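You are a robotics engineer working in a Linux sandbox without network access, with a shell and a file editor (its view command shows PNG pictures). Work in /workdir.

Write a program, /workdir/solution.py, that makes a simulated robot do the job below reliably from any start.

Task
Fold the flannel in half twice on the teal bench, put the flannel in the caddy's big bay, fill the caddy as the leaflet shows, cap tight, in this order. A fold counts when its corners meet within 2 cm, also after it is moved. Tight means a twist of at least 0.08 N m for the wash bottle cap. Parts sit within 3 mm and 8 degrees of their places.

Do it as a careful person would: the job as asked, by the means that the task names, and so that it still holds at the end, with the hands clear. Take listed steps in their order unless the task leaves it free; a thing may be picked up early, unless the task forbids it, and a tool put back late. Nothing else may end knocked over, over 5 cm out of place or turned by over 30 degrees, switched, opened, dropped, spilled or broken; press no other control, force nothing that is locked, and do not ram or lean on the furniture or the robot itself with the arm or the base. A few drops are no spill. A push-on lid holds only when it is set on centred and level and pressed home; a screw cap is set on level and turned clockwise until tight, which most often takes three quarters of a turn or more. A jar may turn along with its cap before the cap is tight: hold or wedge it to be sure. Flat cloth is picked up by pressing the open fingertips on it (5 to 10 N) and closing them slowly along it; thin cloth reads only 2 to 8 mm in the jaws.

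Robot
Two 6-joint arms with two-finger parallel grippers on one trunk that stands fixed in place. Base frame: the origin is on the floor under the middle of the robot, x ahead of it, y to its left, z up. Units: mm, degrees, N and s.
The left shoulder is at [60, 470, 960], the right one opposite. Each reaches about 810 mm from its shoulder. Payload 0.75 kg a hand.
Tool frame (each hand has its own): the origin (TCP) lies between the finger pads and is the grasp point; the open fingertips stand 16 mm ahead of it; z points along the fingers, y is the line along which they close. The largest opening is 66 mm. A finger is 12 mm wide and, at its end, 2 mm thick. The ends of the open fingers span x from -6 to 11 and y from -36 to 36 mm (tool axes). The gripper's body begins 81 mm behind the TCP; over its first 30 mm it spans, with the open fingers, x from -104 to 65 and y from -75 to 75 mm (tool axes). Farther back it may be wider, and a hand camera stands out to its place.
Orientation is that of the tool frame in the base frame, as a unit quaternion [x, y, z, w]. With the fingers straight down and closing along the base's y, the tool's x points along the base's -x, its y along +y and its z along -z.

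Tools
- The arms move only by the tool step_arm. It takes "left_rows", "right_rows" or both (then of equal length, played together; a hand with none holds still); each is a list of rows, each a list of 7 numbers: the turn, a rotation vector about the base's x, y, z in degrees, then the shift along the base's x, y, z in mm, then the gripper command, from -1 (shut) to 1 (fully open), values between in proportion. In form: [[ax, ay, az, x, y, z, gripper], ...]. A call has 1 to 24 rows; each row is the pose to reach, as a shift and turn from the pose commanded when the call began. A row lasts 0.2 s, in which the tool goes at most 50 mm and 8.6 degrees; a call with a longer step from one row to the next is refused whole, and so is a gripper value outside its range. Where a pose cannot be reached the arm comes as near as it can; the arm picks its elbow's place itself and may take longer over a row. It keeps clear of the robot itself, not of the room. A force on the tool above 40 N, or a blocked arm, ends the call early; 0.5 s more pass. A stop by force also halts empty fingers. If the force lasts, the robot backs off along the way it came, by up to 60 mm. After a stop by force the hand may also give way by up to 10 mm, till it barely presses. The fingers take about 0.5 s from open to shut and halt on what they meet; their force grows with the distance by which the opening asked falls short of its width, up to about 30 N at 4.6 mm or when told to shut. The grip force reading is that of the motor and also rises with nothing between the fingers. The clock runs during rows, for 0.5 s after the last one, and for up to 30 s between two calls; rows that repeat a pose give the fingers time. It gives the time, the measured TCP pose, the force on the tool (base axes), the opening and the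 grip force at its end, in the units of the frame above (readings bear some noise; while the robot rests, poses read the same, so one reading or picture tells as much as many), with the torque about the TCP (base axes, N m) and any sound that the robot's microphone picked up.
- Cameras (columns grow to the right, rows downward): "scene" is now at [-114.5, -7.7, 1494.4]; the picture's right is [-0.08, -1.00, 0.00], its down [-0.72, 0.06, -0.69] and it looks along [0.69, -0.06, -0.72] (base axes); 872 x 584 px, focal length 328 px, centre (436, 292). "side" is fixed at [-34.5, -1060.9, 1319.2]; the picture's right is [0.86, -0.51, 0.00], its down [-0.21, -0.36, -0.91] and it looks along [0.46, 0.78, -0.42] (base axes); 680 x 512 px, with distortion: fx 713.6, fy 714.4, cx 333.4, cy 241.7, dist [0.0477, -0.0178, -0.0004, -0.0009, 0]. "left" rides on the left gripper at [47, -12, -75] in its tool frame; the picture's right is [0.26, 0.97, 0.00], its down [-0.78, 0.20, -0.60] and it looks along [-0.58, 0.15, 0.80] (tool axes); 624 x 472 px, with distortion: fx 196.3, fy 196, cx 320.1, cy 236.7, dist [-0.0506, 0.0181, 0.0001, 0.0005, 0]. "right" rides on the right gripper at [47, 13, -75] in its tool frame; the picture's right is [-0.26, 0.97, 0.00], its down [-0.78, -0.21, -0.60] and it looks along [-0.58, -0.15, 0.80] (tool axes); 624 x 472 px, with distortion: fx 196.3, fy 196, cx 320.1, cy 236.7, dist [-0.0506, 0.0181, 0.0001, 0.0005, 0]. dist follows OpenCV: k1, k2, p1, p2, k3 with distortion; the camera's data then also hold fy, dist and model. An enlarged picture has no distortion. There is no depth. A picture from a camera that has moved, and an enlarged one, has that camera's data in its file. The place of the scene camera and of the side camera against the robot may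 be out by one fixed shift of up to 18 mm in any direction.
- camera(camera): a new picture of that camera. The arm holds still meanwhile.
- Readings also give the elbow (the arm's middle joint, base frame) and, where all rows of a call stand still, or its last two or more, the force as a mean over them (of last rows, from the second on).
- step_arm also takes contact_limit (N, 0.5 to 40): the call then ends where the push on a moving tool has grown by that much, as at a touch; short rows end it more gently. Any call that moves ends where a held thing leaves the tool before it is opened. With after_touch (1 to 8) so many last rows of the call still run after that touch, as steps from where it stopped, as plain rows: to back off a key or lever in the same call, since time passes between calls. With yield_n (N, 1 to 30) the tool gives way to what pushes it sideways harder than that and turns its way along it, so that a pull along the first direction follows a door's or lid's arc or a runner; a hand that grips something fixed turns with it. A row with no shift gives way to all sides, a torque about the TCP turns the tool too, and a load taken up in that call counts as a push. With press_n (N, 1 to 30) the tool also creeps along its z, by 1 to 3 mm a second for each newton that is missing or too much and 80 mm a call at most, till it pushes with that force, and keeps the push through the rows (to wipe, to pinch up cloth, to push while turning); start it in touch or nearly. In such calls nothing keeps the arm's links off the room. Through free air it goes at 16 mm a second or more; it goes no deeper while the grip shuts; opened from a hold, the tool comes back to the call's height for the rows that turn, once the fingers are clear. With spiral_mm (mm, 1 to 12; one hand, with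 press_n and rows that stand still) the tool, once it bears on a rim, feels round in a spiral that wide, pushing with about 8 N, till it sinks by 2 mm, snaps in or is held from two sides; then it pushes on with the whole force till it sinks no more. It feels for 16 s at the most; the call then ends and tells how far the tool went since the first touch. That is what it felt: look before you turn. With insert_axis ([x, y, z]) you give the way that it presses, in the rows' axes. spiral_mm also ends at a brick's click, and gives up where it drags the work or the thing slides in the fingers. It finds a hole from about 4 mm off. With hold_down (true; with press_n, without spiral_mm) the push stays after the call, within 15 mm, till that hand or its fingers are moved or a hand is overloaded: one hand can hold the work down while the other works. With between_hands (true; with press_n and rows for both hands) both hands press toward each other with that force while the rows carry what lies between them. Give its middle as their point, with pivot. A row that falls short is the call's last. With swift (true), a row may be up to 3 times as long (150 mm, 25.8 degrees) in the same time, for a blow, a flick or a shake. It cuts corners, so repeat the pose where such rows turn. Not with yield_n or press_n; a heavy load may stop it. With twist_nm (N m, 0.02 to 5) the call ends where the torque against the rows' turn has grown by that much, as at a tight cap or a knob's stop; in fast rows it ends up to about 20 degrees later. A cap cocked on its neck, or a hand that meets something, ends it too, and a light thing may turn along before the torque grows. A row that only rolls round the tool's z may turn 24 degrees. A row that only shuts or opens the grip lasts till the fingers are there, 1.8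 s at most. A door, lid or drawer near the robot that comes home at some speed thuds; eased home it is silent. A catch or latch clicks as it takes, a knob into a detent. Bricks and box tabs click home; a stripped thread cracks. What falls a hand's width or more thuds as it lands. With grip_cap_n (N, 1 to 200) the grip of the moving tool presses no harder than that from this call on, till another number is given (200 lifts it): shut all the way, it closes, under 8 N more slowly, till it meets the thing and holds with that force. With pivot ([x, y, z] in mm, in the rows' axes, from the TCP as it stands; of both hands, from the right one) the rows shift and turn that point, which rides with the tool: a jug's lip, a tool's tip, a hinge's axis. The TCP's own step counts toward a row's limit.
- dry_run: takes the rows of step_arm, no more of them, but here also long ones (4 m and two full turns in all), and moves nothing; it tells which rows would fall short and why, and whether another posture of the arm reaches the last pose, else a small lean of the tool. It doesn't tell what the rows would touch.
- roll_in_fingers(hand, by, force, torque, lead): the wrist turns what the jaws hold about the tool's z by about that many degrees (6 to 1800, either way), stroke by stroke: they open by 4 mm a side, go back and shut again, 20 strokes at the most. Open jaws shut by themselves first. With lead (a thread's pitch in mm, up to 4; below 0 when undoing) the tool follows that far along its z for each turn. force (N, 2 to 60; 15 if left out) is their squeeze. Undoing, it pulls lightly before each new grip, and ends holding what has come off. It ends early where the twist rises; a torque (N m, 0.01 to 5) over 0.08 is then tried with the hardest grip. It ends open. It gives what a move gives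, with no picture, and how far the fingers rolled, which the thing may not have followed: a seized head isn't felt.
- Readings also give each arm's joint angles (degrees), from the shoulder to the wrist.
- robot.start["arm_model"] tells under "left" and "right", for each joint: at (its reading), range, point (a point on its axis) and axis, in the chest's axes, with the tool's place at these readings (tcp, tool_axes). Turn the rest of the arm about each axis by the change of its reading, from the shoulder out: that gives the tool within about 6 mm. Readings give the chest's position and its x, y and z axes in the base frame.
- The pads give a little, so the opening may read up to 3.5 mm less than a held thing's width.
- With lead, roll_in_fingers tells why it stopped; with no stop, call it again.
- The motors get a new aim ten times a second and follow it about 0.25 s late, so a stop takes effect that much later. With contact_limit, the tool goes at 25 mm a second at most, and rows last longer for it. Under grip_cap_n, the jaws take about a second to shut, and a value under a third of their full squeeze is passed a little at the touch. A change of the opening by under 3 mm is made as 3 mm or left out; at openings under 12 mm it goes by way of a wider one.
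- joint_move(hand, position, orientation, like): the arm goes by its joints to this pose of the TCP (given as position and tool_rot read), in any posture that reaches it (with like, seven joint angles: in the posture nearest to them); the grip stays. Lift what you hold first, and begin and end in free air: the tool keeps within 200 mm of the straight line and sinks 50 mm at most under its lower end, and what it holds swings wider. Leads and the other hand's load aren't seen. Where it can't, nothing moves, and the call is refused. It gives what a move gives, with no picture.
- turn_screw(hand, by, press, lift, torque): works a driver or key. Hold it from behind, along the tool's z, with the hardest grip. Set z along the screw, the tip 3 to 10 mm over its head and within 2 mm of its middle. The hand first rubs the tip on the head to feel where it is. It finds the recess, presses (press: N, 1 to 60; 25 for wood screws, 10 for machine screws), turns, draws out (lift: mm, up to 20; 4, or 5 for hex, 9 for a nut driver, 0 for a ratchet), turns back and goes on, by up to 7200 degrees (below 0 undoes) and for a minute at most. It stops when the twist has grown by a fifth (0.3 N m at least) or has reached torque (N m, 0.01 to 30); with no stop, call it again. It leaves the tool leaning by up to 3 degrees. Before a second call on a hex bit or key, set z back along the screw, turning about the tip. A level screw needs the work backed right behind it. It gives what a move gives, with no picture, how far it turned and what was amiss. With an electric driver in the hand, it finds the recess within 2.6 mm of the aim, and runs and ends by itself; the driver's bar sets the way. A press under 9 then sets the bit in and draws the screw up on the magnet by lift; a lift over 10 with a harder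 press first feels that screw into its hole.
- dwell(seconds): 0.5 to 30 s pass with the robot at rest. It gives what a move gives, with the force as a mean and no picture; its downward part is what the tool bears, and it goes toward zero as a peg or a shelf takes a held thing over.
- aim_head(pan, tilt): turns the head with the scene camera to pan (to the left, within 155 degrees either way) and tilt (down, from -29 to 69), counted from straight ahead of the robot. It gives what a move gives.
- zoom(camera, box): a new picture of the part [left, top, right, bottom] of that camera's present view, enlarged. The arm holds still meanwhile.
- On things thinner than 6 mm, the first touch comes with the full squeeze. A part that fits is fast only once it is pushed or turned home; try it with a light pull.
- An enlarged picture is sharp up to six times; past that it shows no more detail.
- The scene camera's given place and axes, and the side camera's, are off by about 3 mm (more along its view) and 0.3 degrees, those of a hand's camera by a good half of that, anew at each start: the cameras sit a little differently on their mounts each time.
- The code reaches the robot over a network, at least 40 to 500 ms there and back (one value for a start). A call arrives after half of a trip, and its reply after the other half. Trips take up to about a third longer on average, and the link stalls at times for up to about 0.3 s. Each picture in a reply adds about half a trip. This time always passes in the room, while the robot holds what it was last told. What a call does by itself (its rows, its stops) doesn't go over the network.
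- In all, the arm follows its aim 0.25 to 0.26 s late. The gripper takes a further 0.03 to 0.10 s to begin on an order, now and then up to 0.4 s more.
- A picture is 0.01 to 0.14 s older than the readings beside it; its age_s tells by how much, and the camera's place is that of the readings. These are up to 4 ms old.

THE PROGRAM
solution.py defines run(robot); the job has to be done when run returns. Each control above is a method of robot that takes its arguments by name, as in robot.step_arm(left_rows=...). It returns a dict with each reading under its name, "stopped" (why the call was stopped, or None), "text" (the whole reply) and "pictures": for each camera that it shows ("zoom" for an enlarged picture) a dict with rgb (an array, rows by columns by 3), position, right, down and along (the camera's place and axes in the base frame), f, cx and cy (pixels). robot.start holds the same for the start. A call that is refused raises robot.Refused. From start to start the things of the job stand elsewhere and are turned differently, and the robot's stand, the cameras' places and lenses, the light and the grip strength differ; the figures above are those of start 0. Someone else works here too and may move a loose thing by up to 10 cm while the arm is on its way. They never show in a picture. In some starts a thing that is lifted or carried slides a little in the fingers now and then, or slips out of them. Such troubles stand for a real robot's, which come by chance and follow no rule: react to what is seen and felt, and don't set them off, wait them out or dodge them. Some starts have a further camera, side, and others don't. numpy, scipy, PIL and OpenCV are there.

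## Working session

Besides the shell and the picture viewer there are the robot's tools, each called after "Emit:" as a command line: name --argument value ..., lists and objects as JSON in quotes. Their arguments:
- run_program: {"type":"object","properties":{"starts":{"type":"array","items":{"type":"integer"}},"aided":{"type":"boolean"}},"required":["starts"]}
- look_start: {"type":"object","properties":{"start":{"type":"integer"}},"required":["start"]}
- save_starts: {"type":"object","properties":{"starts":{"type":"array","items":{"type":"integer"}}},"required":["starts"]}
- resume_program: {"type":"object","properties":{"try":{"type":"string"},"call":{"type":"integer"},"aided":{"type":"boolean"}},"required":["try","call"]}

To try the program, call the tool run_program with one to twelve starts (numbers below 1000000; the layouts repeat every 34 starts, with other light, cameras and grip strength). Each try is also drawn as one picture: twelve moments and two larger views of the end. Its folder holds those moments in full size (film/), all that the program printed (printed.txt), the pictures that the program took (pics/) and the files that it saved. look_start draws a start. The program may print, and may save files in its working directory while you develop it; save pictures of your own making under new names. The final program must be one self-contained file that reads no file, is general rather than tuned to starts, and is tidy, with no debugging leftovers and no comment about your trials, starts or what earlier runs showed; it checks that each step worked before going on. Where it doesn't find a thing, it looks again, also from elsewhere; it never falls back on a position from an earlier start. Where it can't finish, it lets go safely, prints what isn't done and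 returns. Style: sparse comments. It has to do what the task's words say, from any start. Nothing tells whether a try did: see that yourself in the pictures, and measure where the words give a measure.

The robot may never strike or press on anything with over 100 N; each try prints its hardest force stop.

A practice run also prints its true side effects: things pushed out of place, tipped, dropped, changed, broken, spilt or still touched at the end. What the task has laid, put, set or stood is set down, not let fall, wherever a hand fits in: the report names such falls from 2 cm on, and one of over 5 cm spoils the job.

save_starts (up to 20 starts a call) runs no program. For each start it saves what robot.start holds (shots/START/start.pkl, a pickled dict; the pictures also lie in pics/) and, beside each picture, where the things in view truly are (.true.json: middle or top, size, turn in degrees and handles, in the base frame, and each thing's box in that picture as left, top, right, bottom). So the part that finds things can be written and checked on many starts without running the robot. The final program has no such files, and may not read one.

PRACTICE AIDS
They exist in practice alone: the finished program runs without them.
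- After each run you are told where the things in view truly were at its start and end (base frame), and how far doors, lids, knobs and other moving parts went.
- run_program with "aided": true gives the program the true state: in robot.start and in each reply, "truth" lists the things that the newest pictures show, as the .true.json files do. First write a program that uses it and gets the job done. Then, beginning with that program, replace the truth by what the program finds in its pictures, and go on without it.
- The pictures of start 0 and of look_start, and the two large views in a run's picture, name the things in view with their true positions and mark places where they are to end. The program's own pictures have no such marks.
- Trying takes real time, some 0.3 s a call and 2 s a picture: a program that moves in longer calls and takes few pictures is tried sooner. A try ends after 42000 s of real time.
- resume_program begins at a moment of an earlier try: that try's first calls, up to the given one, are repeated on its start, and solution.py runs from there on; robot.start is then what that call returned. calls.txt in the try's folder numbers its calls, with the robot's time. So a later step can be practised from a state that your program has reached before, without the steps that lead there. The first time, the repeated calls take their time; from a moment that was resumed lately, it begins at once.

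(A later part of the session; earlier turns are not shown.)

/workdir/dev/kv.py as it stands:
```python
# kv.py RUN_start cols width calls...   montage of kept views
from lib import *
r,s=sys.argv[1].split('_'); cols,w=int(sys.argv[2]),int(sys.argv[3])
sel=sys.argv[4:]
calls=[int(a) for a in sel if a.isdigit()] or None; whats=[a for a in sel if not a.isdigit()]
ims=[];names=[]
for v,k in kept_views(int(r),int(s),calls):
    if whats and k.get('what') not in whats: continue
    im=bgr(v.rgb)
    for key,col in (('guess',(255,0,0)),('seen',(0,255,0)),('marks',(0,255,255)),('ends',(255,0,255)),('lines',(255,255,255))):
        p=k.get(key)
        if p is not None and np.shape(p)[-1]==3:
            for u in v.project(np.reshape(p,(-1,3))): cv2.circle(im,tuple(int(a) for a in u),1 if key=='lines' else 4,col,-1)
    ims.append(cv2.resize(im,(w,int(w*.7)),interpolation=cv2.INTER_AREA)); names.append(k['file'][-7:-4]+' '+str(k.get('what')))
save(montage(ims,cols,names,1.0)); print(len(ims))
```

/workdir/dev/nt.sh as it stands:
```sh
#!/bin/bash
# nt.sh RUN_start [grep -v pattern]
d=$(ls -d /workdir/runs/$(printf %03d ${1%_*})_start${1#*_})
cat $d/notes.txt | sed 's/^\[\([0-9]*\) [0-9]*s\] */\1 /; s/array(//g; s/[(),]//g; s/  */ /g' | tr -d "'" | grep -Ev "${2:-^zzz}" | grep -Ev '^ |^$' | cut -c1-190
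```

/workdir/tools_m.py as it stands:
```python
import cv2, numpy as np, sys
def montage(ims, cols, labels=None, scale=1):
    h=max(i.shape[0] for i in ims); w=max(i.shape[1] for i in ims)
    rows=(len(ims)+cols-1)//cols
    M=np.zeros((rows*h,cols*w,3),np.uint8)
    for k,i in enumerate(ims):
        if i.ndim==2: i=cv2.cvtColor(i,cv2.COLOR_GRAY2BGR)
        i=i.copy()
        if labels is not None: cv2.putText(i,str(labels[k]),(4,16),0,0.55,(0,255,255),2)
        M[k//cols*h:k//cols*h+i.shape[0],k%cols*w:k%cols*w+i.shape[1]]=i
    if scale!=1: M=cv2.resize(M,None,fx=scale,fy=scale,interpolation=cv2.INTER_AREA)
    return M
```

```bash
cd /workdir && cat src/a_geom.py src/b_arm.py
```

```text
import copy

import cv2
import numpy as np
from scipy import ndimage

BENCH = 740.0
UP = np.array([0.0, 0.0, 1.0])
DEG = np.pi / 180


class Trouble(Exception):
    """A step did not work out."""


class Stopped(Trouble):
    """A move ended early: the hand met something or lost what it held."""


# ---------------------------------------------------------------- geometry

def vec(*values):
    return np.array(values, float)


def norm(v):
    return float(np.linalg.norm(v))


def unit(v):
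    v = np.asarray(v, float)
    return v / (np.linalg.norm(v, axis=-1, keepdims=True) + 1e-12)


def wrap(angle, period=360.0):
    return (angle + period / 2) % period - period / 2


def heading(v):
    return float(np.degrees(np.arctan2(v[1], v[0])))


def toward(degrees):
    return vec(np.cos(degrees * DEG), np.sin(degrees * DEG), 0)


def rot(rotvec):
    return cv2.Rodrigues(np.asarray(rotvec, float).reshape(3, 1))[0]


def rotvec_of(R):
    v = vec(R[2, 1] - R[1, 2], R[0, 2] - R[2, 0], R[1, 0] - R[0, 1]) / 2
    cos = (np.trace(R) - 1) / 2
    if cos < -0.99:
        return cv2.Rodrigues(np.ascontiguousarray(R))[0].ravel()
    return unit(v) * np.arctan2(norm(v), cos)


def square_up(R):
    u, _, vt = np.linalg.svd(np.asarray(R, float))
    return u @ vt


def pose(p=(0, 0, 0), R=None):
    T = np.eye(4)
    T[:3, 3] = p
    if R is not None:
        T[:3, :3] = R
    return T


def flat_pose(x, y, yaw=0.0, z=BENCH):
    return pose((x, y, z), rot(UP * yaw * DEG))


def inv(T):
    return pose(-T[:3, :3].T @ T[:3, 3], T[:3, :3].T)


def apply(T, points):
    return np.asarray(points, float) @ T[:3, :3].T + T[:3, 3]


def nudged(T, d):
    """T shifted by d[:3] and turned about its own origin by d[3:], both in the outer axes."""
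    return pose(T[:3, 3] + d[:3], rot(d[3:]) @ T[:3, :3])


def shifted(T, d):
    return pose(T[:3, 3] + d, T[:3, :3])


def gap(A, B):
    """The nudge that takes B to A."""
    return np.r_[A[:3, 3] - B[:3, 3], rotvec_of(A[:3, :3] @ B[:3, :3].T)]


def mean_pose(poses):
    mean = np.mean(poses, 0)
    return pose(mean[:3, 3], square_up(mean[:3, :3]))


def lever(arm):
    """Carries a nudge about one point over to a point that lies at arm from it."""
    M = np.eye(6)
    M[:3, 3:] = [[0, arm[2], -arm[1]], [-arm[2], 0, arm[0]], [arm[1], -arm[0], 0]]
    return M


def spread(shift, turn):
    return np.diag(np.r_[np.ones(3) * shift, np.ones(3) * turn * DEG] ** 2)


def tilt_of(T):
    return float(np.degrees(np.arccos(np.clip(T[2, 2], -1, 1))))


def hand_pose(p, facing, lean=0.0, lean_to=None):
    """Fingers down with the camera looking toward facing; the tips lean out toward lean_to."""
    R = rot(UP * facing * DEG) @ np.diag([-1.0, 1.0, -1.0])
    way = toward(facing if lean_to is None else lean_to)
    return pose(p, rot(np.cross(way, UP) * lean * DEG) @ R)


def facing_of(T):
    return heading(np.cross(T[:3, 1], UP))


class View:
    """A picture with its camera."""

    def __init__(self, picture):
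        self.rgb = np.asarray(picture["rgb"])
        axes = np.column_stack([picture["right"], picture["down"], picture["along"]])
        self.T = self.told = pose(picture["position"], square_up(axes))
        self.f = vec(picture["f"], picture.get("fy", picture["f"]))
        self.c = vec(picture["cx"], picture["cy"]) - 0.5
        self.dist = np.array(picture.get("dist", [0.0] * 5), float)
        self.size = vec(self.rgb.shape[1], self.rgb.shape[0])
        self.hidden = np.zeros(self.rgb.shape[:2], bool)

    @property
    def eye(self):
        return self.T[:3, 3]

    def _bend(self, x, y):
        k1, k2, p1, p2, k3 = self.dist
        r2 = np.minimum(x * x + y * y, 6.0)
        return (1 + r2 * (k1 + r2 * (k2 + r2 * k3)),
                2 * p1 * x * y + p2 * (r2 + 2 * x * x), p1 * (r2 + 2 * y * y) + 2 * p2 * x * y)

    def project(self, points):
        X = (np.asarray(points, float) - self.eye) @ self.T[:3, :3]
        z = np.maximum(X[..., 2], 0.02 * np.linalg.norm(X, axis=-1) + 1e-6)
        x, y = X[..., 0] / z, X[..., 1] / z
        g, dx, dy = self._bend(x, y)
        return np.stack([x * g + dx, y * g + dy], -1) * self.f + self.c

    def rays(self, pixels):
        d = (np.asarray(pixels, float) - self.c) / self.f
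        x, y = d[..., 0], d[..., 1]
        for _ in range(8 if self.dist.any() else 0):
            g, dx, dy = self._bend(x, y)
            x, y = (d[..., 0] - dx) / g, (d[..., 1] - dy) / g
        return unit(np.stack([x, y, np.ones_like(x)], -1) @ self.T[:3, :3].T)

    def on_plane(self, pixels, z):
        D = self.rays(pixels)
        return self.eye + D * ((z - self.eye[2]) / np.minimum(D[..., 2], -1e-3))[..., None]

    def sees(self, pixels, margin=5):
        inside = ((pixels >= margin) & (pixels <= self.size - 1 - margin)).all(-1)
        return inside & ~self.pick(self.hidden, pixels)

    def scale(self, point):
        """Pixels to a millimetre at this point."""
        return self.f[0] / max((np.asarray(point) - self.eye) @ self.T[:3, 2], 20.0)

    def pick(self, image, pixels):
        at = np.clip(pixels, 0, self.size - 1).round().astype(int)
        return image[at[..., 1], at[..., 0]]

    def box_about(self, points, margin=3):
        """The part of the picture to enlarge so that it shows these points."""
        pixels = self.project(points)
        half = np.clip(max((np.ptp(pixels, axis=0) / 2 + margin) / self.size), 1 / 12, 0.5) * self.size
        middle = np.clip((pixels.min(0) + pixels.max(0)) / 2, half, self.size - half)
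        return [int(v) for v in np.clip(np.r_[middle - half, middle + half].round(), 0, np.r_[self.size, self.size])]

    def hide(self, points, grow=3):
        """Marks what lies behind the convex hull of these points as not to be used."""
        hull = cv2.convexHull(np.clip(self.project(points), -3000, 3000).round().astype(np.int32))
        mask = np.zeros(self.hidden.shape, np.uint8)
        cv2.fillConvexPoly(mask, hull, 1)
        if grow:
            cv2.polylines(mask, [hull], True, 1, 2 * grow)
        self.hidden = self.hidden | (mask > 0)


class Plan:
    """A level grid over the bench: rows run along x, columns along y."""

    def __init__(self, low, high, step):
        self.low, self.step = np.asarray(low, float)[:2], step
        self.shape = tuple(np.ceil((np.asarray(high)[:2] - self.low) / step).astype(int) + 1)
        self.xy = self.world(np.stack(np.indices(self.shape), -1))

    def world(self, cells):
        return self.low + np.asarray(cells, float) * self.step

    def cells(self, points):
        return (np.asarray(points, float)[..., :2] - self.low) / self.step

    def warp(self, view, z, image=None):
        """The picture laid out on the plane at height z, and where it is valid."""
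        pixels = view.project(np.dstack([self.xy, np.full(self.shape, float(z))]))
        image = view.rgb if image is None else image
        flat = cv2.remap(image, pixels.astype(np.float32), None, cv2.INTER_LINEAR,
                         borderMode=cv2.BORDER_REPLICATE)
        return flat.astype(np.float32), view.sees(pixels, 1)

    def fill(self, polygon):
        mask = np.zeros(self.shape, np.uint8)
        cv2.fillPoly(mask, [(self.cells(polygon)[:, ::-1] * 16).round().astype(np.int32)], 1, shift=4)
        return mask > 0


def widened(points, margin):
    return box_corners(points.min(0) - margin, points.max(0) + margin)


def box_corners(low, high):
    return np.array([[x, y, z] for x in (low[0], high[0]) for y in (low[1], high[1])
                     for z in (low[2], high[2])], float)


def ring(radius, z, count=24):
    a = np.arange(count) * 2 * np.pi / count
    return np.stack([radius * np.cos(a), radius * np.sin(a), np.full(count, float(z))], 1)
# ---------------------------------------------------------------- arms

JOINTS = [0, 1, 3, 4, 5, 6]
REACH = 597.0
WRIST = 200.0
TIP = 16.0
OPEN = 66.0
STIFFNESS = vec(250e3, 500e3, 400e3, 60e3, 150e3, 20e3)
# Unknowns of an arm: joint zeros, foot shift and turn, camera mount shift and turn, sag.
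DOUBT = np.r_[[2 * DEG] * 6, 11, 11, 5, [0.35 * DEG] * 3, [0.5] * 3, [0.25 * DEG] * 3, [0.3 * DEG] * 2]


class Arm:
    """One arm, moved in the bench's frame. It learns how its readings differ from where it truly is."""

    def __init__(self, robot, side):
        self.robot, self.side, self.reply = robot, side, robot.start
        model = robot.start["arm_model"][side]
        chest = np.array(robot.start["chest position"], float)
        self.home = np.radians(model["at"])[JOINTS]
        self.limits = np.radians(model["range"])[JOINTS]
        self.points = np.array(model["point"], float)[JOINTS] + chest
        self.axes = unit(np.array(model["axis"], float)[JOINTS])
        self.tool = pose(np.array(model["tcp"]) + chest, square_up(np.array(model["tool_axes"]).T))
        self.shoulder = self.points[1]
        self.error = np.zeros(len(DOUBT))
        self.error_cov = np.diag(DOUBT ** 2)
        self.sightings = []
        self.grip, self.push = 1.0, 0.0
        self.take(robot.start)
        self.wide = View(robot.start["pictures"][side])
        self.mounts, self.lenses = [inv(self.read) @ self.wide.told], []
        self.lens = self.mounts[0]
        self.find_fingers(self.wide)
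        self.command, self.aim, self.goal = None, self.T, self.q
        self.trend, self.bias, self.adrift = np.zeros(6), np.zeros(6), True

    def _chain(self, q):
        R, t = np.eye(3), np.zeros(3)
        points, axes = np.zeros((6, 3)), np.zeros((6, 3))
        for j in range(6):
            points[j], axes[j] = R @ self.points[j] + t, R @ self.axes[j]
            turn = rot(axes[j] * (q[j] - self.home[j]))
            R, t = turn @ R, turn @ (t - points[j]) + points[j]
        T = pose(t, R) @ self.tool
        return T, np.r_[np.cross(axes, T[:3, 3] - points).T, axes.T], points

    def _true(self, q, error=None):
        e = self.error if error is None else error
        T, J, points = self._chain(q)
        out = [norm((points[4] - points[j])[:2]) / 500 for j in (1, 2)]
        T, J, _ = self._chain(q + e[:6] + np.r_[0, e[18:20] * out, 0, 0, 0])
        foot = pose(self.shoulder + e[6:9], rot(e[9:12])) @ pose(-self.shoulder)
        return foot @ T, J

    def _solve(self, T, q, forward):
        for _ in range(30):
            now, J = forward(q)[:2]
            miss = gap(T, now) * vec(1, 1, 1, 200, 200, 200)
            if norm(miss) < 0.01:
                break
            J = J * vec(1, 1, 1, 200, 200, 200)[:, None]
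            step = np.linalg.solve(J.T @ J + 4 * np.eye(6), J.T @ miss)
            q = q + step * min(1, 0.4 / np.abs(step).max())
            q[2] = max(q[2], 19 * DEG)
        return q

    def take(self, reply):
        self.reply = reply
        x, y, z, w = unit(self.value("tool_rot"))
        R = rot(unit(vec(x, y, z)) * 2 * np.arctan2(norm(vec(x, y, z)), w))
        self.read = pose(self.value("position"), R)
        self.q = self._solve(self.read, np.radians(self.value("joint angles"))[JOINTS], self._chain)

    def value(self, name):
        return np.array(self.reply[f"{self.side}_{name}"], float)

    @property
    def T(self):
        return self._true(self.q)[0] @ inv(self._chain(self.q)[0]) @ self.read

    @property
    def facing(self):
        return facing_of(self.aim)

    @property
    def roll(self):
        return wrap(self.facing - self.bearing(self.aim[:3, 3]))

    @property
    def width(self):
        return float(self.value("width"))

    def stretch(self, T):
        """How far beyond comfortable reach this tool pose lies (negative: within)."""
        return norm(apply(T, (0, 0, -WRIST)) - self.shoulder - self.error[6:9]) - REACH

    def bend(self, T):
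        """By how many degrees the wrist is bent in this tool pose."""
        to = apply(T, (0, 0, -WRIST)) - self.shoulder
        rise = np.arcsin(to[2] / norm(to)) - np.arccos(min(norm(to) / 606, 1))
        return np.degrees(np.arccos(T[:3, 2] @ (toward(heading(to)) * np.cos(rise) + UP * np.sin(rise))))

    def bearing(self, p):
        return heading(np.asarray(p)[:2] - self.shoulder[:2])

    # Seeing

    def _camera(self, q, error):
        return self._true(q, error)[0] @ self.lens @ pose(error[12:15], rot(error[15:18]))

    def _camera_slopes(self, q):
        T = self._camera(q, self.error)
        return T, np.stack([gap(self._camera(q, self.error + d), T) / d.sum()
                            for d in np.diag(DOUBT * 0.01)], 1)

    def camera_cov(self):
        H = self._camera_slopes(self.q)[1]
        return H @ self.error_cov @ H.T + spread(0.5, 0.15)

    def placed(self, view):
        view.tool = self.T
        view.T = view.tool @ self.lens @ pose(self.error[12:15], rot(self.error[15:18]))
        return view

    def look(self, around=None):
        """A picture from the hand, enlarged about these points if any are given."""
        if around is None:
            picture = self.robot.camera(camera=self.side)["pictures"][self.side]
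        else:
            box = self.placed(copy.copy(self.wide)).box_about(around)
            picture = self.robot.zoom(camera=self.side, box=box)["pictures"]["zoom"]
        view = View(picture)
        self.mounts = self.mounts[-30:] + [inv(self.read) @ view.told]
        self.read = view.told @ inv(mean_pose(self.mounts))
        self.q = self._solve(self.read, self.q, self._chain)
        self.placed(view)
        for side in (-1, 1):
            for part in FINGER:
                view.hide(apply(view.tool, (part + vec(0, self.width / 2, 0)) * vec(1, side, 1)))
        return view

    def find_fingers(self, view):
        lens = fit_fingers(view, mean_pose(self.mounts), self.width)
        if lens is not None:
            self.lenses.append(lens)
            self.lens = mean_pose(self.lenses)

    def learn(self, camera, cov):
        """Takes in that the camera, at the present joint readings, truly stands at this pose."""
        self.sightings.append((self.q.copy(), camera, np.linalg.inv(cov + spread(0.3, 0.08))))
        for _ in range(3):
            A, b = np.diag(DOUBT ** -2), -self.error / DOUBT ** 2
            for q, seen, weight in self.sightings:
                T, H = self._camera_slopes(q)
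                miss = gap(seen, T)
                weight = weight / (1 + (miss @ weight @ miss / 60 if _ else 0))
                A, b = A + H.T @ weight @ H, b + H.T @ weight @ miss
            self.error_cov = np.linalg.inv(A)
            self.error = self.error + self.error_cov @ b
        self.aim = self._true(self.goal)[0]

    # Moving

    def _lead(self, q):
        """How far each joint's command has to lead it: by its sag, by its friction on the side it moves to,
        and by what it gives under the tool's downward push."""
        T, J, points = self._chain(q)
        out = norm(((T[:3, 3] + points[4]) / 2 - self.shoulder)[:2])
        low = vec(-0.32, 0.1 - 0.0042 * out, -0.92, -0.04, -0.17, -0.2)
        high = vec(0.3, 0.28 - 0.0014 * out, -0.14, 0.08, 0.12, 0.25)
        return ((high + low) + self.trend * (high - low)) / 2 * DEG + self.bias - self.push * J[2] / STIFFNESS

    def rest(self):
        """Takes the arm to be held just where it is, as it is after a stop."""
        self.trend, self.bias, self.push, self.adrift = np.zeros(6), np.zeros(6), 0.0, True
        self.command, self.aim, self.goal = self._chain(self.q + self._lead(self.q))[0], self.T, self.q

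    def sync(self):
        """In free air: sets the commanded pose outright, if a stop has left it unknown."""
        if not self.adrift:
            return
        self.rest()
        T = self.command
        half = rotvec_of(T[:3, :3]) / 2
        quaternion = np.r_[unit(half) * np.sin(norm(half)), np.cos(norm(half))]
        try:
            self.take(self.robot.joint_move(hand=self.side, position=T[:3, 3].tolist(), orientation=quaternion.tolist(),
                                             like=self.value("joint angles").tolist()))
        except self.robot.Refused:
            return
        self.aim, self.goal, self.adrift = self.T, self.q, False

    def commands(self, path, trim=False):
        """The commands that take the tool along these poses. With trim, the last move's miss is made up for."""
        q, commands = self.q, []
        if path[-1][2, 3] > self.aim[2, 3] + 8:
            self.push = 0.0
        for T in path:
            goal = self._solve(T, q, self._true)
            trend = np.clip(self.trend + (goal - q) / (0.08 * DEG), -1, 1)
            if trim and not commands:
                gain = np.where(trend * self.trend > 0, 1.0, 0.55) * vec(0.7, 0.7, 0.65, 0.45, 0.45, 0.45)
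                self.bias = np.clip(self.bias + gain * (self.goal - q), -1.5 * DEG, 1.5 * DEG)
            self.bias = self.bias * np.exp(-np.abs(goal - q).max() / (40 * DEG))
            q, self.trend = goal, trend
            commands.append(self.holding(q))
        self.aim, self.goal = path[-1], q
        return commands

    def holding(self, q):
        aim = q + self._lead(q)
        aim[2] = max(aim[2], 15 * DEG)
        return self._chain(aim)[0]

    def follow(self, path, width=None, trim=False, **options):
        """Plays tool poses, one a row."""
        play({self: (self.commands(path, trim), self.grip_for(width))}, **options)

    def grip_for(self, width):
        return self.grip if width is None else np.clip(np.asarray(width) / 33 - 1, -1, 1)

    def go(self, *stops, **options):
        go({self: stops}, **options)

    def raised(self, T, height):
        """T lifted to at least this height over the bench, and drawn in if it has to be."""
        T = shifted(T, UP * max(BENCH + height - T[2, 3], 0))
        while self.stretch(T) > 0:
            T = shifted(T, -2 * toward(self.bearing(T[:3, 3])))
        return T

    def arc(self, start, end, step=130.0):
        """Poses from start to end on an arc about the shoulder, so as to stay within reach and not wind the wrist up."""
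        def unswung(T):
            way = self.bearing(T[:3, 3])
            turn = rot(UP * -way * DEG)
            roll = wrap(facing_of(T) - way)
            return vec(way, roll), pose(turn @ (T[:3, 3] - self.shoulder), rot(UP * -roll * DEG) @ turn @ T[:3, :3])

        (a, A), (b, B) = unswung(start), unswung(end)
        count = int(max(norm(end[:3, 3] - start[:3, 3]), 3 * abs(b - a)[1], 200 * norm(gap(B, A)[3:])) / step) + 1
        poses = []
        for s in np.linspace(0, 1, count + 1):
            (way, roll), T = (a + (b - a) * s) * DEG, nudged(A, gap(B, A) * s)
            poses.append(self.raised(pose(self.shoulder + rot(UP * way) @ T[:3, 3], rot(UP * (way + roll)) @ T[:3, :3]), -99))
        return poses[:-1] + [end]

    def swing(self, T, speed=230.0, **options):
        self.go(*self.arc(self.aim, T)[1:], speed=speed, **options)

    def settle(self, T, point=(0, 0, 0), within=0.8, depth=1.2, turn=1.0, tries=6):
        """Corrects the pose until this point of the tool lies so near to where T would have it."""
        for left in range(tries, -1, -1):
            now = self.T
            miss, twist = apply(T, point) - apply(now, point), gap(T, now)[3:]
            near = norm(miss[:2]) <= within and abs(miss[2]) <= depth and norm(twist) <= turn * DEG
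            note('   settle', miss, twist / DEG)  #dev
            if near or not left:
                return near
            R = rot(twist * np.clip(2 * norm(twist) / (turn * DEG) - 1, 0, 1)) @ now[:3, :3]
            miss[2] *= np.clip(2 * abs(miss[2]) / depth - 1, 0, 1)
            goal = pose(apply(now, point) + miss - R @ np.asarray(point, float), R)
            self.follow([goal], trim=True)

    def set_width(self, width, rows=1, **options):
        set_widths([self], width, rows, **options)


def play(moves, **options):
    """Sends commanded poses and grips, the same number for each arm."""
    arms = list(moves)
    count = len(moves[arms[0]][0])
    rows = {arm: [] for arm in arms}
    last = {arm: arm.command for arm in arms}
    for k in range(count):
        steps = {arm: gap(moves[arm][0][k], last[arm]) for arm in arms}
        parts = int(max(max(norm(d[:3]) / 49, norm(d[3:]) / (8.4 * DEG)) for d in steps.values())) + 1
        for arm in arms:
            grip = np.broadcast_to(moves[arm][1], count)[k]
            rows[arm] += [(nudged(last[arm], steps[arm] * (i + 1) / parts), grip) for i in range(parts)]
            last[arm] = moves[arm][0][k]
    for first in range(0, len(rows[arms[0]]), 24):
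        call = {}
        for arm in arms:
            batch = [(gap(T, arm.command), grip) for T, grip in rows[arm][first:first + 24]]
            call[f"{arm.side}_rows"] = [[float(v) for v in (*np.degrees(d[3:]), *d[:3], grip)] for d, grip in batch]
        reply = arms[0].robot.step_arm(**call, **options)
        for arm in arms:
            arm.take(reply)
            arm.command, arm.grip = rows[arm][first:first + 24][-1]
            if reply["stopped"]:
                arm.rest()
        if reply["stopped"]:
            raise Stopped(reply["stopped"])


def go(stops, speed=200.0, width=None, trim=False, **options):
    """Moves each arm in straight lines through its tool poses, in step, easing out at the last."""
    paths = {arm: [arm.aim] for arm in stops}
    legs = list(zip(*stops.values()))
    for leg in legs:
        steps = {arm: gap(T, paths[arm][-1]) for arm, T in zip(stops, leg)}
        shift, turn = (max(norm(d[part]) for d in steps.values()) for part in (slice(3), slice(3, 6)))
        count = int(max(shift / (0.2 * speed), turn / (min(7.5, speed / 15) * DEG))) + 1
        shares = np.arange(1, count + 1) / count
        if leg is legs[-1] and max(shift, 200 * turn) / count > 10:
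            shares = np.r_[shares[:-1], 1 - 0.4 / count, 1 - 0.12 / count, 1 - 0.02 / count, 1]
        for arm, path in paths.items():
            path += [nudged(path[-1], steps[arm] * s) for s in shares]
    play({arm: (arm.commands(path[1:], trim), arm.grip_for(width)) for arm, path in paths.items()}, **options)


def set_widths(arms, width, rows=1, **options):
    """Moves the fingers, over so many rows, with the arms still."""
    play({arm: ([arm.command] * rows, np.linspace(arm.grip, arm.grip_for(width), rows + 1)[1:])
          for arm in arms}, **options)
```

```bash
cd /workdir && dev/nt.sh 47_14 'tips|CHECK'; cd dev; python3 kv.py 47_14 4 330 over flannel
```

```text
89 outline [[292.0 124.0] [300.0 -23.0] [603.0 -14.0] [589.0 128.0]] [310.09 157.76] 2.25
89 TRUE flannel [[598 -15 12] [304 -14 10] [302 -24 1] [601 -15 2]] top 16.00 AB 10 DC 14 max 299
92 corner left [292.61 123.4 ] [ 1. -1.07]
93 corner right [302.05 -25.03] [ 2.45 -2.5 ]
95 press [left -0.1 push 7.0 f 4.9 [-3.7 7. ] right -2.0 push 7.0 f 5.1 [ 0.2 -1.4]]
96 press [left -0.1 push 9.1 f 6.5 [-3.7 7.4] right -2.0 push 8.9 f 8.0 [ 1. -1.4]]
97 shut 9.20 4.40
99 corner left None
100 corner right None
100 pinched 8.80 3.40 []
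103 corner left [452.4 108.6] [ -2.8 -17.5]
104 corner right [444.06 -38. ] [ -5.6 -10.5]
106 corner left [449.6 110. ] [-2.8 1.4]
107 corner right [443.36 -39.4 ] [-0.7 -1.4]
108 TRUE over [[443 -37 5] [407 -10 33] [410 -27 17] [441 -37 2]] top 45.00 AB 4 DC 24 max 53
108 over 0.64 [[452.9 119.9] [446.5 -33.7]] [[-3.3 -9.9] [-3.1 -5.7]] -0.21 -2.18
111 corner left [450.3 109.3] [ 0.7 -0.7]
112 corner right [443.36 -39.4 ] [ 0. -0.]
113 TRUE over [[443 -37 7] [404 -14 32] [407 -31 16] [441 -37 2]] top 44.00 AB 5 DC 24 max 53
113 over 0.65 [[455.5 112.7] [441.0 -40.3]] [[-5.2 -3.4] [2.4 0.9]] 1.41 0.43
116 press [left 3.9 push 4.0 f 4.7 [-3.2 3.5] right 1.8 push 4.0 f 2.9 [-1.9 -2.1]]
117 press [right 1.8 push 5.1 f 2.8 [1.7 1.1]]
118 press [right 1.5 push 6.3 f 5.2 [-4.4 -4. ]]
124 outline [[324.0 119.0] [300.0 -33.0] [443.0 -37.0] [461.0 109.0]] [152.01 156.27] -5.53
124 TRUE flannel [[442 -38 4] [449 -26 10] [442 -37 13] [441 -38 2]] top 35.00 AB 2 DC 13 max 16
124 END wall 230.00 cpu 2.50
4
```

View /workdir/tmp/a.png

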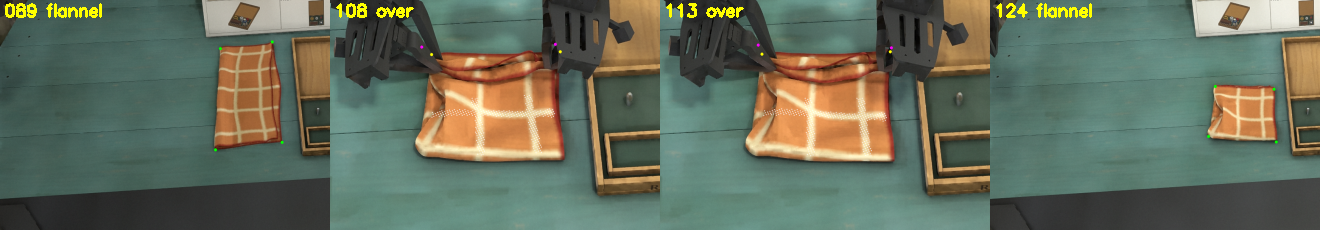

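```bash
cd /workdir && cat src/e_room.py src/f_flannel.py src/m_bench.py src/y_job.py dev/harness.py
```

```text
# ---------------------------------------------------------------- keeping clear

def lattice(low, high, step):
    axes = [np.linspace(a, b, int((b - a) / step + 1.6)) for a, b in zip(low, high)]
    return np.stack(np.meshgrid(*axes), -1).reshape(-1, 3)


def hand_points(width):
    """Points over the fingers and over the side of the gripper's body that faces them, in the tool frame."""
    finger = np.concatenate([lattice((-2 - 0.35 * d, 0.085 * d, TIP - d), (9 + 0.27 * d, min(3 + 0.44 * d, 28), TIP - d), 8)
                             for d in (0, 5, 10, 16, 23, 31, 40, 50, 60, 72)]) + vec(0, width / 2, 0)
    return np.concatenate([finger, finger * vec(1, -1, 1), lattice((-19, -76, -90), (19, 76, -73), 16),
                           lattice((19, -27, -90), (64, 27, -70), 14), lattice((-116, -22, -125), (-40, 22, -92), 19)])


class Solid:
    """A prism on a rounded rectangle, along the z of T."""

    def __init__(self, T, a, b, low, high, rounding=0.0):
        self.back, self.core, self.span, self.rounding = inv(T), vec(a, b) - rounding, (low, high), rounding

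    def distance(self, points):
        p = apply(self.back, points)
        out = np.abs(p[..., :2]) - self.core
        side = np.linalg.norm(np.maximum(out, 0), axis=-1) + np.minimum(out.max(-1), 0) - self.rounding
        over = np.maximum(self.span[0] - p[..., 2], p[..., 2] - self.span[1])
        return np.where((side > 0) & (over > 0), np.hypot(side, over), np.maximum(side, over))


def clearance(poses, points, solids):
    """For each pose of these points, their least distance from the solids."""
    poses = np.asarray(poses)
    moved = np.einsum("nij,pj->npi", poses[:, :3, :3], points) + poses[:, None, :3, 3]
    reach = np.linalg.norm(points, axis=1).max() + 30
    least = np.full(len(poses), 30.0)
    for solid in solids:
        near = solid.distance(poses[:, :3, 3]) < reach
        if near.any():
            least[near] = np.minimum(least[near], solid.distance(moved[near]).min(1))
    return least


def caddy_solids(caddy):
    solids = [Solid(caddy @ pose((low + high) / 2 * vec(1, 1, 0)), *(high - low)[:2] / 2, -20, high[2])
              for low, high in SOLIDS]
    return solids + [Solid(caddy @ pose(at * vec(1, 1, 0)), radius, radius, 0, top, radius)
                     for at, radius, top in ((SHORT_PEG, 3.5, 31), (TALL_PEG, 3.5, 43), (SOCKET, 11.5, 28))]


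def part_solids(kind, T):
    solids = []
    for piece in kind.pieces:
        a, b = piece[:, :2].max(0)
        solids.append(Solid(T, a, b, piece[:, 2].min(), piece[:, 2].max(), a if abs(piece[:, :2]).sum(1).max() < 1.5 * a
                            and abs(a - b) < 1 else 2))
    return solids


def spot_leaflet(view, caddy):
    """The leaflet that leans behind the caddy, as a solid; if it does not show, all the room that it may take."""
    plan = Plan(caddy[:2, 3] + (170, -300), caddy[:2, 3] + (400, 300), 3.0)
    _, strength, light = (plan.warp(view, BENCH, tone)[0] for tone in tones(view))
    white = ndimage.binary_opening(closed((light > 0) & (strength > 0.12) & (strength < 0.45), 2), iterations=2)
    labels, count = ndimage.label(white)
    sizes = ndimage.sum(white, labels, range(count + 1))
    if sizes.max() < 1000:
        return Solid(caddy @ pose((330, 130, 0)), 100, 260, 0, 300)
    points = plan.xy[labels == sizes.argmax()]
    foot = np.array([points[points[:, 1] == y].min(0) for y in np.unique(points[:, 1])])
    lines = [(np.sum(np.abs(foot @ toward(yaw)[:2] - near) < 4), yaw, near) for yaw in range(-20, 21)
             for near in [np.percentile(foot @ toward(yaw)[:2], 15) + 1]]
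    _, yaw, near = max(lines)
    turn = flat_pose(0, 0, yaw)
    local = points @ turn[:2, :2]
    end = local[local[:, 0] < near + 20, 1].min()
    return Solid(turn @ pose((near - 3, end + 210, 0), rot((0, 27 * DEG, 0))) @ pose((90, 0, 0)), 90, 214, 0, 310)
# ---------------------------------------------------------------- seeing the flannel

HALF = 151.5
SQUARE = np.array([[-1, 1, 0], [-1, -1, 0], [1, -1, 0], [1, 1, 0]], float)


def redness(view):
    way, strength, _ = tones(view)
    return strength * np.cos(way * DEG)


def cream(view, near):
    """How much each pixel looks like one of the flannel's cream lines."""
    way, _, light = tones(view)
    red, ridge = redness(view), light - cv2.GaussianBlur(light, (0, 0), 7 * view.scale(near))
    return (np.clip(np.minimum(red - 0.24, 0.66 - red) / 0.08, 0, 1) * np.clip(ridge / 0.12, 0, 1)
            * (way < -12) * ~view.hidden).astype(np.float32)


def flannel_points(view, low, high, height, least=0.45, step=1.0):
    """The points of the bench's plan that the flannel covers within these bounds."""
    plan = Plan(low, high, step)
    red, valid = plan.warp(view, BENCH + height, redness(view))
    labels, count = ndimage.label(closed(ndimage.binary_opening((red > least) & valid), 7 / step))
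    sizes = np.bincount(labels.ravel())[1:]
    points = plan.xy[labels == sizes.argmax() + 1] if count else np.zeros((0, 2))
    return np.c_[points, np.full(len(points), BENCH)]


class Outline:
    """The flannel's outline: its pose, half sizes, and corners from near left round by near right."""

    def __init__(self, points):
        middle, size, turn = cv2.minAreaRect(points[:, :2].astype(np.float32))
        local = apply(inv(flat_pose(*middle, wrap(turn, 90))), points)
        self.points, self.half = points, np.ptp(local, axis=0) / 2
        self.corners = points[(local @ SQUARE.T).argmax(0)]

    @property
    def yaw(self):
        near_left, near_right, far_right, far_left = self.corners
        return heading(far_left + far_right - near_left - near_right + np.cross(near_left + far_left - near_right - far_right, UP))

    @property
    def T(self):
        return flat_pose(*self.corners.mean(0)[:2], self.yaw)

    def measures(self, along, across, within):
        return np.abs(2 * self.half[:2] - (along, across)).max() < within

    def complete(self):
        """Makes up, from the other three, a corner of the open flannel whose tip is hidden."""
        excess = self.corners.T @ (1, -1, 1, -1)
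        for k in (0, 2):
            if excess @ unit(self.corners[k - 2] - self.corners[k]) > 3:
                self.corners[k] -= excess


def laid_on(ends, marks, T):
    """The level pose that lays two ends, which have the pose T within it, on these marks."""
    ends = apply(T, ends)
    turn = flat_pose(0, 0, heading(marks[0] - marks[1]) - heading(ends[0] - ends[1]), 0)
    return pose(marks.mean(0)) @ turn @ pose(-ends.mean(0))


def corner_in(view, guess, ahead, inward, height):
    """Where the near edge and a side edge meet, going by their first centimetres; None if that does not show."""
    points = flannel_points(view, guess - 70, guess + 70, height, step=0.7)
    if len(points) < 1000:
        return None
    a, b = points @ ahead, points @ inward
    tip = (a + b).argmin()
    near, side = a[np.abs(b - b[tip] - 14) < 6].min(), b[np.abs(a - a[tip] - 18) < 10].min()
    corner = ahead * near + inward * side + UP * BENCH
    beside = corner + UP * height + np.array([14 * inward - 4 * ahead, 18 * ahead - 4 * inward])
    return corner if norm(corner - guess) < 30 and view.sees(view.project(beside)).all() else None


class Pattern:
    """The open flannel's corners and cream lines in its own frame. They show where a layer lies, either side up."""

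    def __init__(self, view, outline):
        self.T = outline.T
        plan = Plan(outline.corners.min(0), outline.corners.max(0), 2.5)
        lines = plan.xy[plan.warp(view, BENCH + 2, cream(view, outline.T[:3, 3]))[0] > 0.6]
        self.corners = apply(inv(self.T), outline.corners)
        self.lines = apply(inv(self.T), np.c_[lines, np.full(len(lines), BENCH)])
        across = apply(inv(self.T), outline.points)
        across = across[np.abs(across[:, 0]) < 8, 1]
        self.middles = np.array([[0, across.max(), 0], [0, across.min(), 0]])

    def patch(self, low, high):
        lines = self.lines[((self.lines[:, :2] > low) & (self.lines[:, :2] < high)).all(1)]
        return lines[::len(lines) // 400 + 1]

    def find(self, view, guess, low, high, reach=22.0):
        """The pose, near guess, of the flat patch between these bounds, and how much of its lines shows there."""
        points = apply(guess, self.patch(low, high))
        middle = points.mean(0)
        like = cv2.GaussianBlur(cream(view, middle), (0, 0), 1.5 * view.scale(middle))
        best, step = np.zeros(3), vec(reach, reach, 8 * DEG)
        for count in (6, 2, 2, 2, 2):
            step = step / count
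            draws = best + lattice((-count,) * 3, (count,) * 3, 1) * step
            turned = (points - middle)[:, :2] @ (1, 1j) * np.exp(1j * draws[:, 2:]) + draws[:, :2] @ [[1], [1j]]
            pixels = view.project(middle + np.stack([turned.real, turned.imag, np.zeros(turned.shape)], -1))
            scores = (view.pick(like, pixels) * view.sees(pixels, 0)).mean(1)
            best = draws[scores.argmax()]
        return pose(middle + np.r_[best[:2], 0], rot(UP * best[2])) @ pose(-middle) @ guess, float(scores.max())
# ---------------------------------------------------------------- getting to know the bench

class Bench:
    """The two arms and the scene camera, brought into one frame by way of the caddy."""

    def __init__(self, robot):
        self.robot = robot
        self.left, self.right = Arm(robot, "left"), Arm(robot, "right")
        self.scene_fix = np.eye(4)
        self.caddy = self.area = self.leaflet = None

    def scene(self, around=None):
        """A scene picture, enlarged about these points if any are given."""
        if around is None:
            view = self.wide = View(self.robot.camera(camera="scene")["pictures"]["scene"])
        else:
            self.wide.T = self.scene_fix @ self.wide.told
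            view = View(self.robot.zoom(camera="scene", box=self.wide.box_about(around))["pictures"]["zoom"])
        view.T = self.scene_fix @ view.told
        return view

    def rise(self, arm, height):
        if arm.aim[2, 3] < BENCH + height - 10:
            arm.go(arm.raised(arm.aim, height))
        arm.sync()

    def park(self, arm):
        side = np.sign(arm.shoulder[1])
        target = hand_pose(arm.shoulder + vec(270, -20 * side, 80), 0)
        if norm(gap(target, arm.T)[:3]) > 40:
            self.rise(arm, 170)
            arm.swing(target)

    def find_caddy(self):
        """Finds the caddy with the scene camera; the first sight of it fixes that camera's place."""
        for arm in (self.left, self.right):
            arm.sync()
            self.park(arm)
        first = self.caddy is None
        doubt = vec(12, 12, 11, 0.35 * DEG, 0.35 * DEG, 2 * DEG) if first else vec(8, 8, 1, 0.2 * DEG, 0.2 * DEG, 2 * DEG)
        for pan, tilt in ((-4, 49), (-4, 58), (-25, 49), (20, 49)):
            self.robot.aim_head(pan=pan, tilt=tilt)
            score, rough = spot_caddy(self.scene())
            if score < 0.25:
                continue
            fit = fit_caddy(self.scene(apply(rough, OUTLINE * 1.12)), rough, np.diag(doubt ** 2))
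            note('survey', score, fit.share, fit.count, fit.T[:3, 3], rotvec_of(fit.T[:3, :3]) / DEG)  #dev
            if fit.share > (0.55 if first else 0.4):
                self.caddy = flat_pose(*fit.T[:2, 3], heading(fit.T[:3, 0]))
                if first:
                    self.scene_fix, self.area = self.caddy @ inv(fit.T), self.caddy[:3, 3].copy()
                    self.wide.T = self.scene_fix @ self.wide.told
                    self.leaflet = spot_leaflet(self.wide, self.caddy)
                return
        raise Trouble("the caddy was not found")

    def sight(self, arm, view):
        """Corrects an arm's model, and the view, by the caddy in its picture."""
        M = lever(self.caddy[:3, 3] - view.eye)
        fit = fit_caddy(view, self.caddy, M @ arm.camera_cov() @ M.T)
        camera = self.caddy @ inv(fit.T) @ view.T
        note('sight', arm.side, fit.share, fit.count, gap(camera, view.T) / vec(1, 1, 1, DEG, DEG, DEG))  #dev
        if fit.share < 0.55 or fit.count < 120:
            return False
        M = lever(view.eye - self.caddy[:3, 3])
        arm.learn(camera, M @ np.linalg.inv(fit.info + 1e-6 * np.eye(6)) @ M.T)
        view.T = camera
        return True

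    def calibrate(self, arm):
        middle = apply(self.caddy, (-30, 0, 0))
        way, far = arm.bearing(middle), norm((middle - arm.shoulder)[:2])
        good = 0
        for swing, back, height, turn, lean in ((0, 140, 190, 0, 0), (16, 170, 140, 25, 0), (-16, 60, 140, -25, 20),
                                                (0, 230, 130, 0, 25), (8, 40, 150, 45, -8), (-8, 120, 220, -10, 0)):
            p = arm.shoulder + toward(way + swing) * min(far - back, 540 + 2 * lean)
            p[2] = BENCH + height
            facing = heading(middle - p)
            arm.swing(hand_pose(p, way + np.clip(wrap(facing - way) + turn, -70, 70), lean, way + swing))
            view = arm.look()
            arm.find_fingers(view)
            good += self.sight(arm, view)
            if good == 5:
                break
        if good < 3:
            raise Trouble(f"the {arm.side} hand could not make out the caddy")
class Job(Folding):
    pass
# ---- dev harness (never in the final file)
import pickle, time, base64, zlib, traceback
np.set_printoptions(linewidth=200, suppress=True, precision=2)
_NOTES = []
class Logged:
    def __init__(s, robot, first=0):
        s._r = robot; s.n = first; s.start = robot.start; s.Refused = robot.Refused; s.log = [(first, 'start', {}, s._slim(robot.start))]
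        s.truth = {}; s._truth(robot.start); s.clock = robot.start.get('clock', 0)
    def _truth(s, r):
        t = r.get('truth')
        if t: s.last_truth = t
    def _slim(s, r):
        r = dict(r); r['pictures'] = {k: {a: b for a, b in p.items() if a != 'rgb'} for k, p in (r.get('pictures') or {}).items()}
        return r
    def __getattr__(s, name):
        f = getattr(s._r, name)
        def call(**kw):
            r = f(**kw); s.n += 1; s.log.append((s.n, name, kw, s._slim(r))); s._truth(r); s.clock = r.get('clock', s.clock)
            if r.get('stopped'): note('STOP', r['stopped'])
            if 'ound' in r.get('text', '') and r.get('sound'): note('SOUND', r.get('sound'))
            return r
        return call
_ROBOT = [None]
def note(*a):
    r = _ROBOT[0]
    line = ('[%d %.0fs] ' % (r.n, r.clock) if r else '') + ' '.join(('%.2f' % x) if isinstance(x, float) else str(x) for x in a)
    _NOTES.append(line)
    if r is None: print(line)
    else:
        with open('notes.txt', 'a') as f: f.write(line + '\n')
KEPT = ('Part', 'Solid', 'Pattern')
def _plain(o):
    if isinstance(o, View): return ('__view__', {k: v for k, v in o.__dict__.items() if k not in ('rgb', 'hidden')})
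    if type(o).__name__ in KEPT: return ('__obj__', type(o).__name__, _plain(o.__dict__))
    if isinstance(o, dict): return {k: _plain(v) for k, v in o.items() if k not in ('robot', 'pictures', 'dev_at')}
    if type(o) in (list, tuple): return type(o)(_plain(v) for v in o)
    if type(o).__name__ == 'Arm': return ('__arm__', o.side)
    return o
def checkpoint(job, name):
    if _ROBOT[0] is None: return
    st = dict(call=job.robot.n, job=_plain(job.__dict__), left=_plain(job.left.__dict__), right=_plain(job.right.__dict__))
    pickle.dump(st, open('ck_%s.pkl' % name, 'wb')); note('CHECKPOINT', name)
def restore(robot, st):
    job = Job.__new__(Job); arms = {side: Arm.__new__(Arm) for side in ('left', 'right')}
    def back(o):
        if type(o) is tuple and len(o) > 1 and isinstance(o[0], str):
            if o[0] == '__arm__': return arms[o[1]]
            if o[0] == '__view__':
                v = View.__new__(View); v.__dict__.update(o[1]); v.hidden = np.zeros(v.size[::-1].astype(int), bool); return v
            if o[0] == '__obj__':
                c = globals()[o[1]]; v = c.__new__(c); v.__dict__.update(back(o[2])); return v
        if isinstance(o, dict): return {k: back(v) for k, v in o.items()}
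        if type(o) in (list, tuple): return type(o)(back(v) for v in o)
        return o
    for side, a in arms.items(): a.adrift = False; a.push = 0.0; a.__dict__.update(back(st[side])); a.robot = robot
    job.__dict__.update(back(st['job'])); job.robot = robot
    job.__dict__.setdefault('area', job.caddy[:3, 3].copy())
    job.__dict__.setdefault('leaflet', Solid(job.caddy @ pose((350, 130, 0)), 100, 200, 0, 300))
    job.__dict__.setdefault('parts', [Part(name) for name in KINDS for _ in range(2 if name == 'adapter' else 1)])
    job.__dict__.setdefault('pattern', None)
    for p in job.parts: p.__dict__.setdefault('fallen', False)
    return job
def keep(name, **things):
    pickle.dump(_plain(things), open('%s.pkl' % name, 'wb'))
def keep_view(view, **more):
    if _ROBOT[0] is None: return
    d = dict(view.__dict__); d['hidden'] = zlib.compress(np.packbits(d['hidden']).tobytes()); d['jpg'] = cv2.imencode('.png', d.pop('rgb'))[1]
    pickle.dump(dict(view=('__view__', d), truth=_ROBOT[0].__dict__.get('last_truth'), **_plain(more)), open('view_%03d.pkl' % _ROBOT[0].n, 'wb'))
def true_thing(robot, name):
    return [t for t in robot.__dict__.get('last_truth', []) if t['name'] == name]
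def run(robot):
    st = pickle.loads(zlib.decompress(base64.b64decode(STATE))) if STATE else None
    robot = Logged(robot, st['call'] if st else 0); _ROBOT[0] = robot; t0 = time.time()
    try:
        experiment(restore(robot, st) if st else Job(robot))
    except Exception:
        note(traceback.format_exc()); print(traceback.format_exc()[-150:])
    note('END wall', time.time() - t0, 'cpu', time.process_time())
    pickle.dump(robot.log, open('log.pkl', 'wb'))
def tip_height(arm):
    return min(apply(arm.T, (x, y * arm.width / 2, TIP))[2] for x in (-2, 10) for y in (-1, 1)) - BENCH
def cloth_note(job, view, what, **more):
    keep_view(view, what=what, **more)
    f = true_thing(job.robot, 'flannel'); c = true_thing(job.robot, 'record care caddy')
    if c: job.off = np.r_[job.caddy[:2, 3] - c[0]['centre'][:2], 0]
    if not f: return
    P = np.array(f[0]['own_corners']) + getattr(job, 'off', 0) - UP * BENCH
    D = np.linalg.norm(P[:, None] - P[None], axis=2)
    note('   TRUE', what, np.round(P).astype(int).tolist(), 'top', f[0]['top_z'] - BENCH, 'AB %.0f DC %.0f max %.0f' % (D[0, 3], D[1, 2], D.max()))
```

```bash
cd /workdir && cat dev/fl1.py | head -40; cat dev/lib.py | head -60; cat exp/f3.py exp/f4.py; cat build.py
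```

```text
from lib import *
for k in range(34):
    T=truth(k); f=[t for t in T if t['name']=='flannel'][0]; c=[t for t in T if t['name']=='record care caddy'][0]
    P=np.array(f['own_corners'])[:,:2]
    R=np.array([60,-470]);L=np.array([60,470])
    print(k,'caddy',np.round(c['centre'][:2]).astype(int),'A',P[0].round().astype(int),'D',P[1].round().astype(int),'C',P[2].round().astype(int),'B',P[3].round().astype(int),'yaw %.0f'%heading(np.r_[P[3]-P[0],0]),'rD %.0f lA %.0f'%(norm(P[1]-R),norm(P[0]-L)), 'edge', round(c['centre'][0]-205))
import sys,glob,os,json,pickle,time
sys.path.insert(0,'/workdir')
from tools_m import montage
for _f in sorted(glob.glob('/workdir/src/[a-y]_*.py')): exec(compile(open(_f).read(),_f,'exec'))
np.set_printoptions(linewidth=200,suppress=True,precision=2)
def load_pic(path):
    d=json.load(open(path[:-4]+'.json')); d['rgb']=np.ascontiguousarray(cv2.imread(path)[...,::-1]); return d
def shot(k): return pickle.load(open(f'/workdir/shots/{k}/start.pkl','rb'))
def truth(k):
    T={}
    for f in glob.glob(f'/workdir/shots/{k}/pics/*.true.json'):
        for th in json.load(open(f))['things']: T[(th['name'],tuple(th.get('centre',th.get('top'))))]=th
    return list(T.values())
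def save(im,name='a'): cv2.imwrite(f'/workdir/tmp/{name}.png',im)
def bgr(a): return np.ascontiguousarray(np.clip(a,0,255).astype(np.uint8)[...,::-1])
def dots(view,px,K=2,box=None,im=None,col=(255,255,255)):
    box=np.array(box if box is not None else [0,0,*view.size]).astype(int)
    if im is None: im=cv2.resize(bgr(view.rgb[box[1]:box[3],box[0]:box[2]]),None,fx=K,fy=K,interpolation=cv2.INTER_CUBIC)
    for u in px: cv2.circle(im,tuple(int(a) for a in (u-box[:2]+.5)*K),1,col,-1)
    return im
def note(*a): print(*a)
def load_log(run):
    d=glob.glob(f'/workdir/runs/{run:03d}_*')[0]
    return d,pickle.load(open(d+'/log.pkl','rb'))
def keep_view(*a,**k): pass
def checkpoint(*a): pass
def cloth_note(*a,**k): pass
class Fake:
    pass
def run_dir(run,start=None): return sorted(glob.glob(f'/workdir/runs/{run:03d}_*'+('start%d'%start if start is not None else '')))[0]
def kept_views(run,start=None,calls=None):
    """[(view, extras)] for keep_view() calls of a run"""
    d=run_dir(run,start); pics={}
    for f in glob.glob(d+'/pics/*.png'):
        j=json.load(open(f[:-4]+'.json')); pics[f]=j
    out=[]
    for f in sorted(glob.glob(d+'/view_*.pkl')):
        if calls is not None and int(f[-7:-4]) not in calls: continue
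        k=pickle.load(open(f,'rb')); v=View.__new__(View); v.__dict__.update(k.pop('view')[1])
        if 'jpg' in v.__dict__:
            import zlib
            v.rgb=cv2.imdecode(v.__dict__.pop('jpg'),1); v.hidden=np.unpackbits(np.frombuffer(zlib.decompress(v.hidden),np.uint8))[:v.rgb[...,0].size].reshape(v.rgb.shape[:2])>0
        if 'rgb' not in v.__dict__:
            g=min(pics,key=lambda g:norm(np.array(pics[g]['position'])-v.told[:3,3])+abs(pics[g]['f']-v.f[0])+abs(pics[g]['cx']-.5-v.c[0]))
            v.rgb=np.ascontiguousarray(cv2.imread(g)[...,::-1])
        if 'hidden' not in v.__dict__: v.hidden=np.zeros(v.rgb.shape[:2],bool)
        k['file']=f; out.append((v,k))
    return out
def experiment(job):
    if job.caddy is None:
        job.find_caddy()
        for arm in job.hands: job.calibrate(arm); job.park(arm)
        checkpoint(job, 'cal')
    job.first_fold(); job.turn(); job.second_fold()
    job.flannel(8)
def experiment(job):
    job.second_fold()
    job.flannel(8)
#!/usr/bin/env python3
"""build.py final | build.py exp/x.py [checkpoint.pkl]"""
import sys, glob, re, base64, zlib, pickle
parts = [open(f).read().rstrip('\n') for f in sorted(glob.glob('/workdir/src/[a-y]_*.py'))]
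if sys.argv[1] == 'final':
    text = '\n\n\n'.join(parts + [open('/workdir/src/z_main.py').read()])
    text = '\n'.join(l for l in text.split('\n') if not l.rstrip().endswith('#dev'))
else:
    state = ''
    if len(sys.argv) > 2:
        raw = open(sys.argv[2], 'rb').read(); state = base64.b64encode(zlib.compress(raw)).decode()
        print('resume at call', pickle.loads(raw)['call'])
    text = '\n\n\n'.join(parts + [open('/workdir/dev/harness.py').read(), 'STATE = %r' % state, open(sys.argv[1]).read()])
compile(text, 'solution.py', 'exec')
open('/workdir/solution.py', 'w').write(text); print(len(text.split('\n')), 'lines')
```

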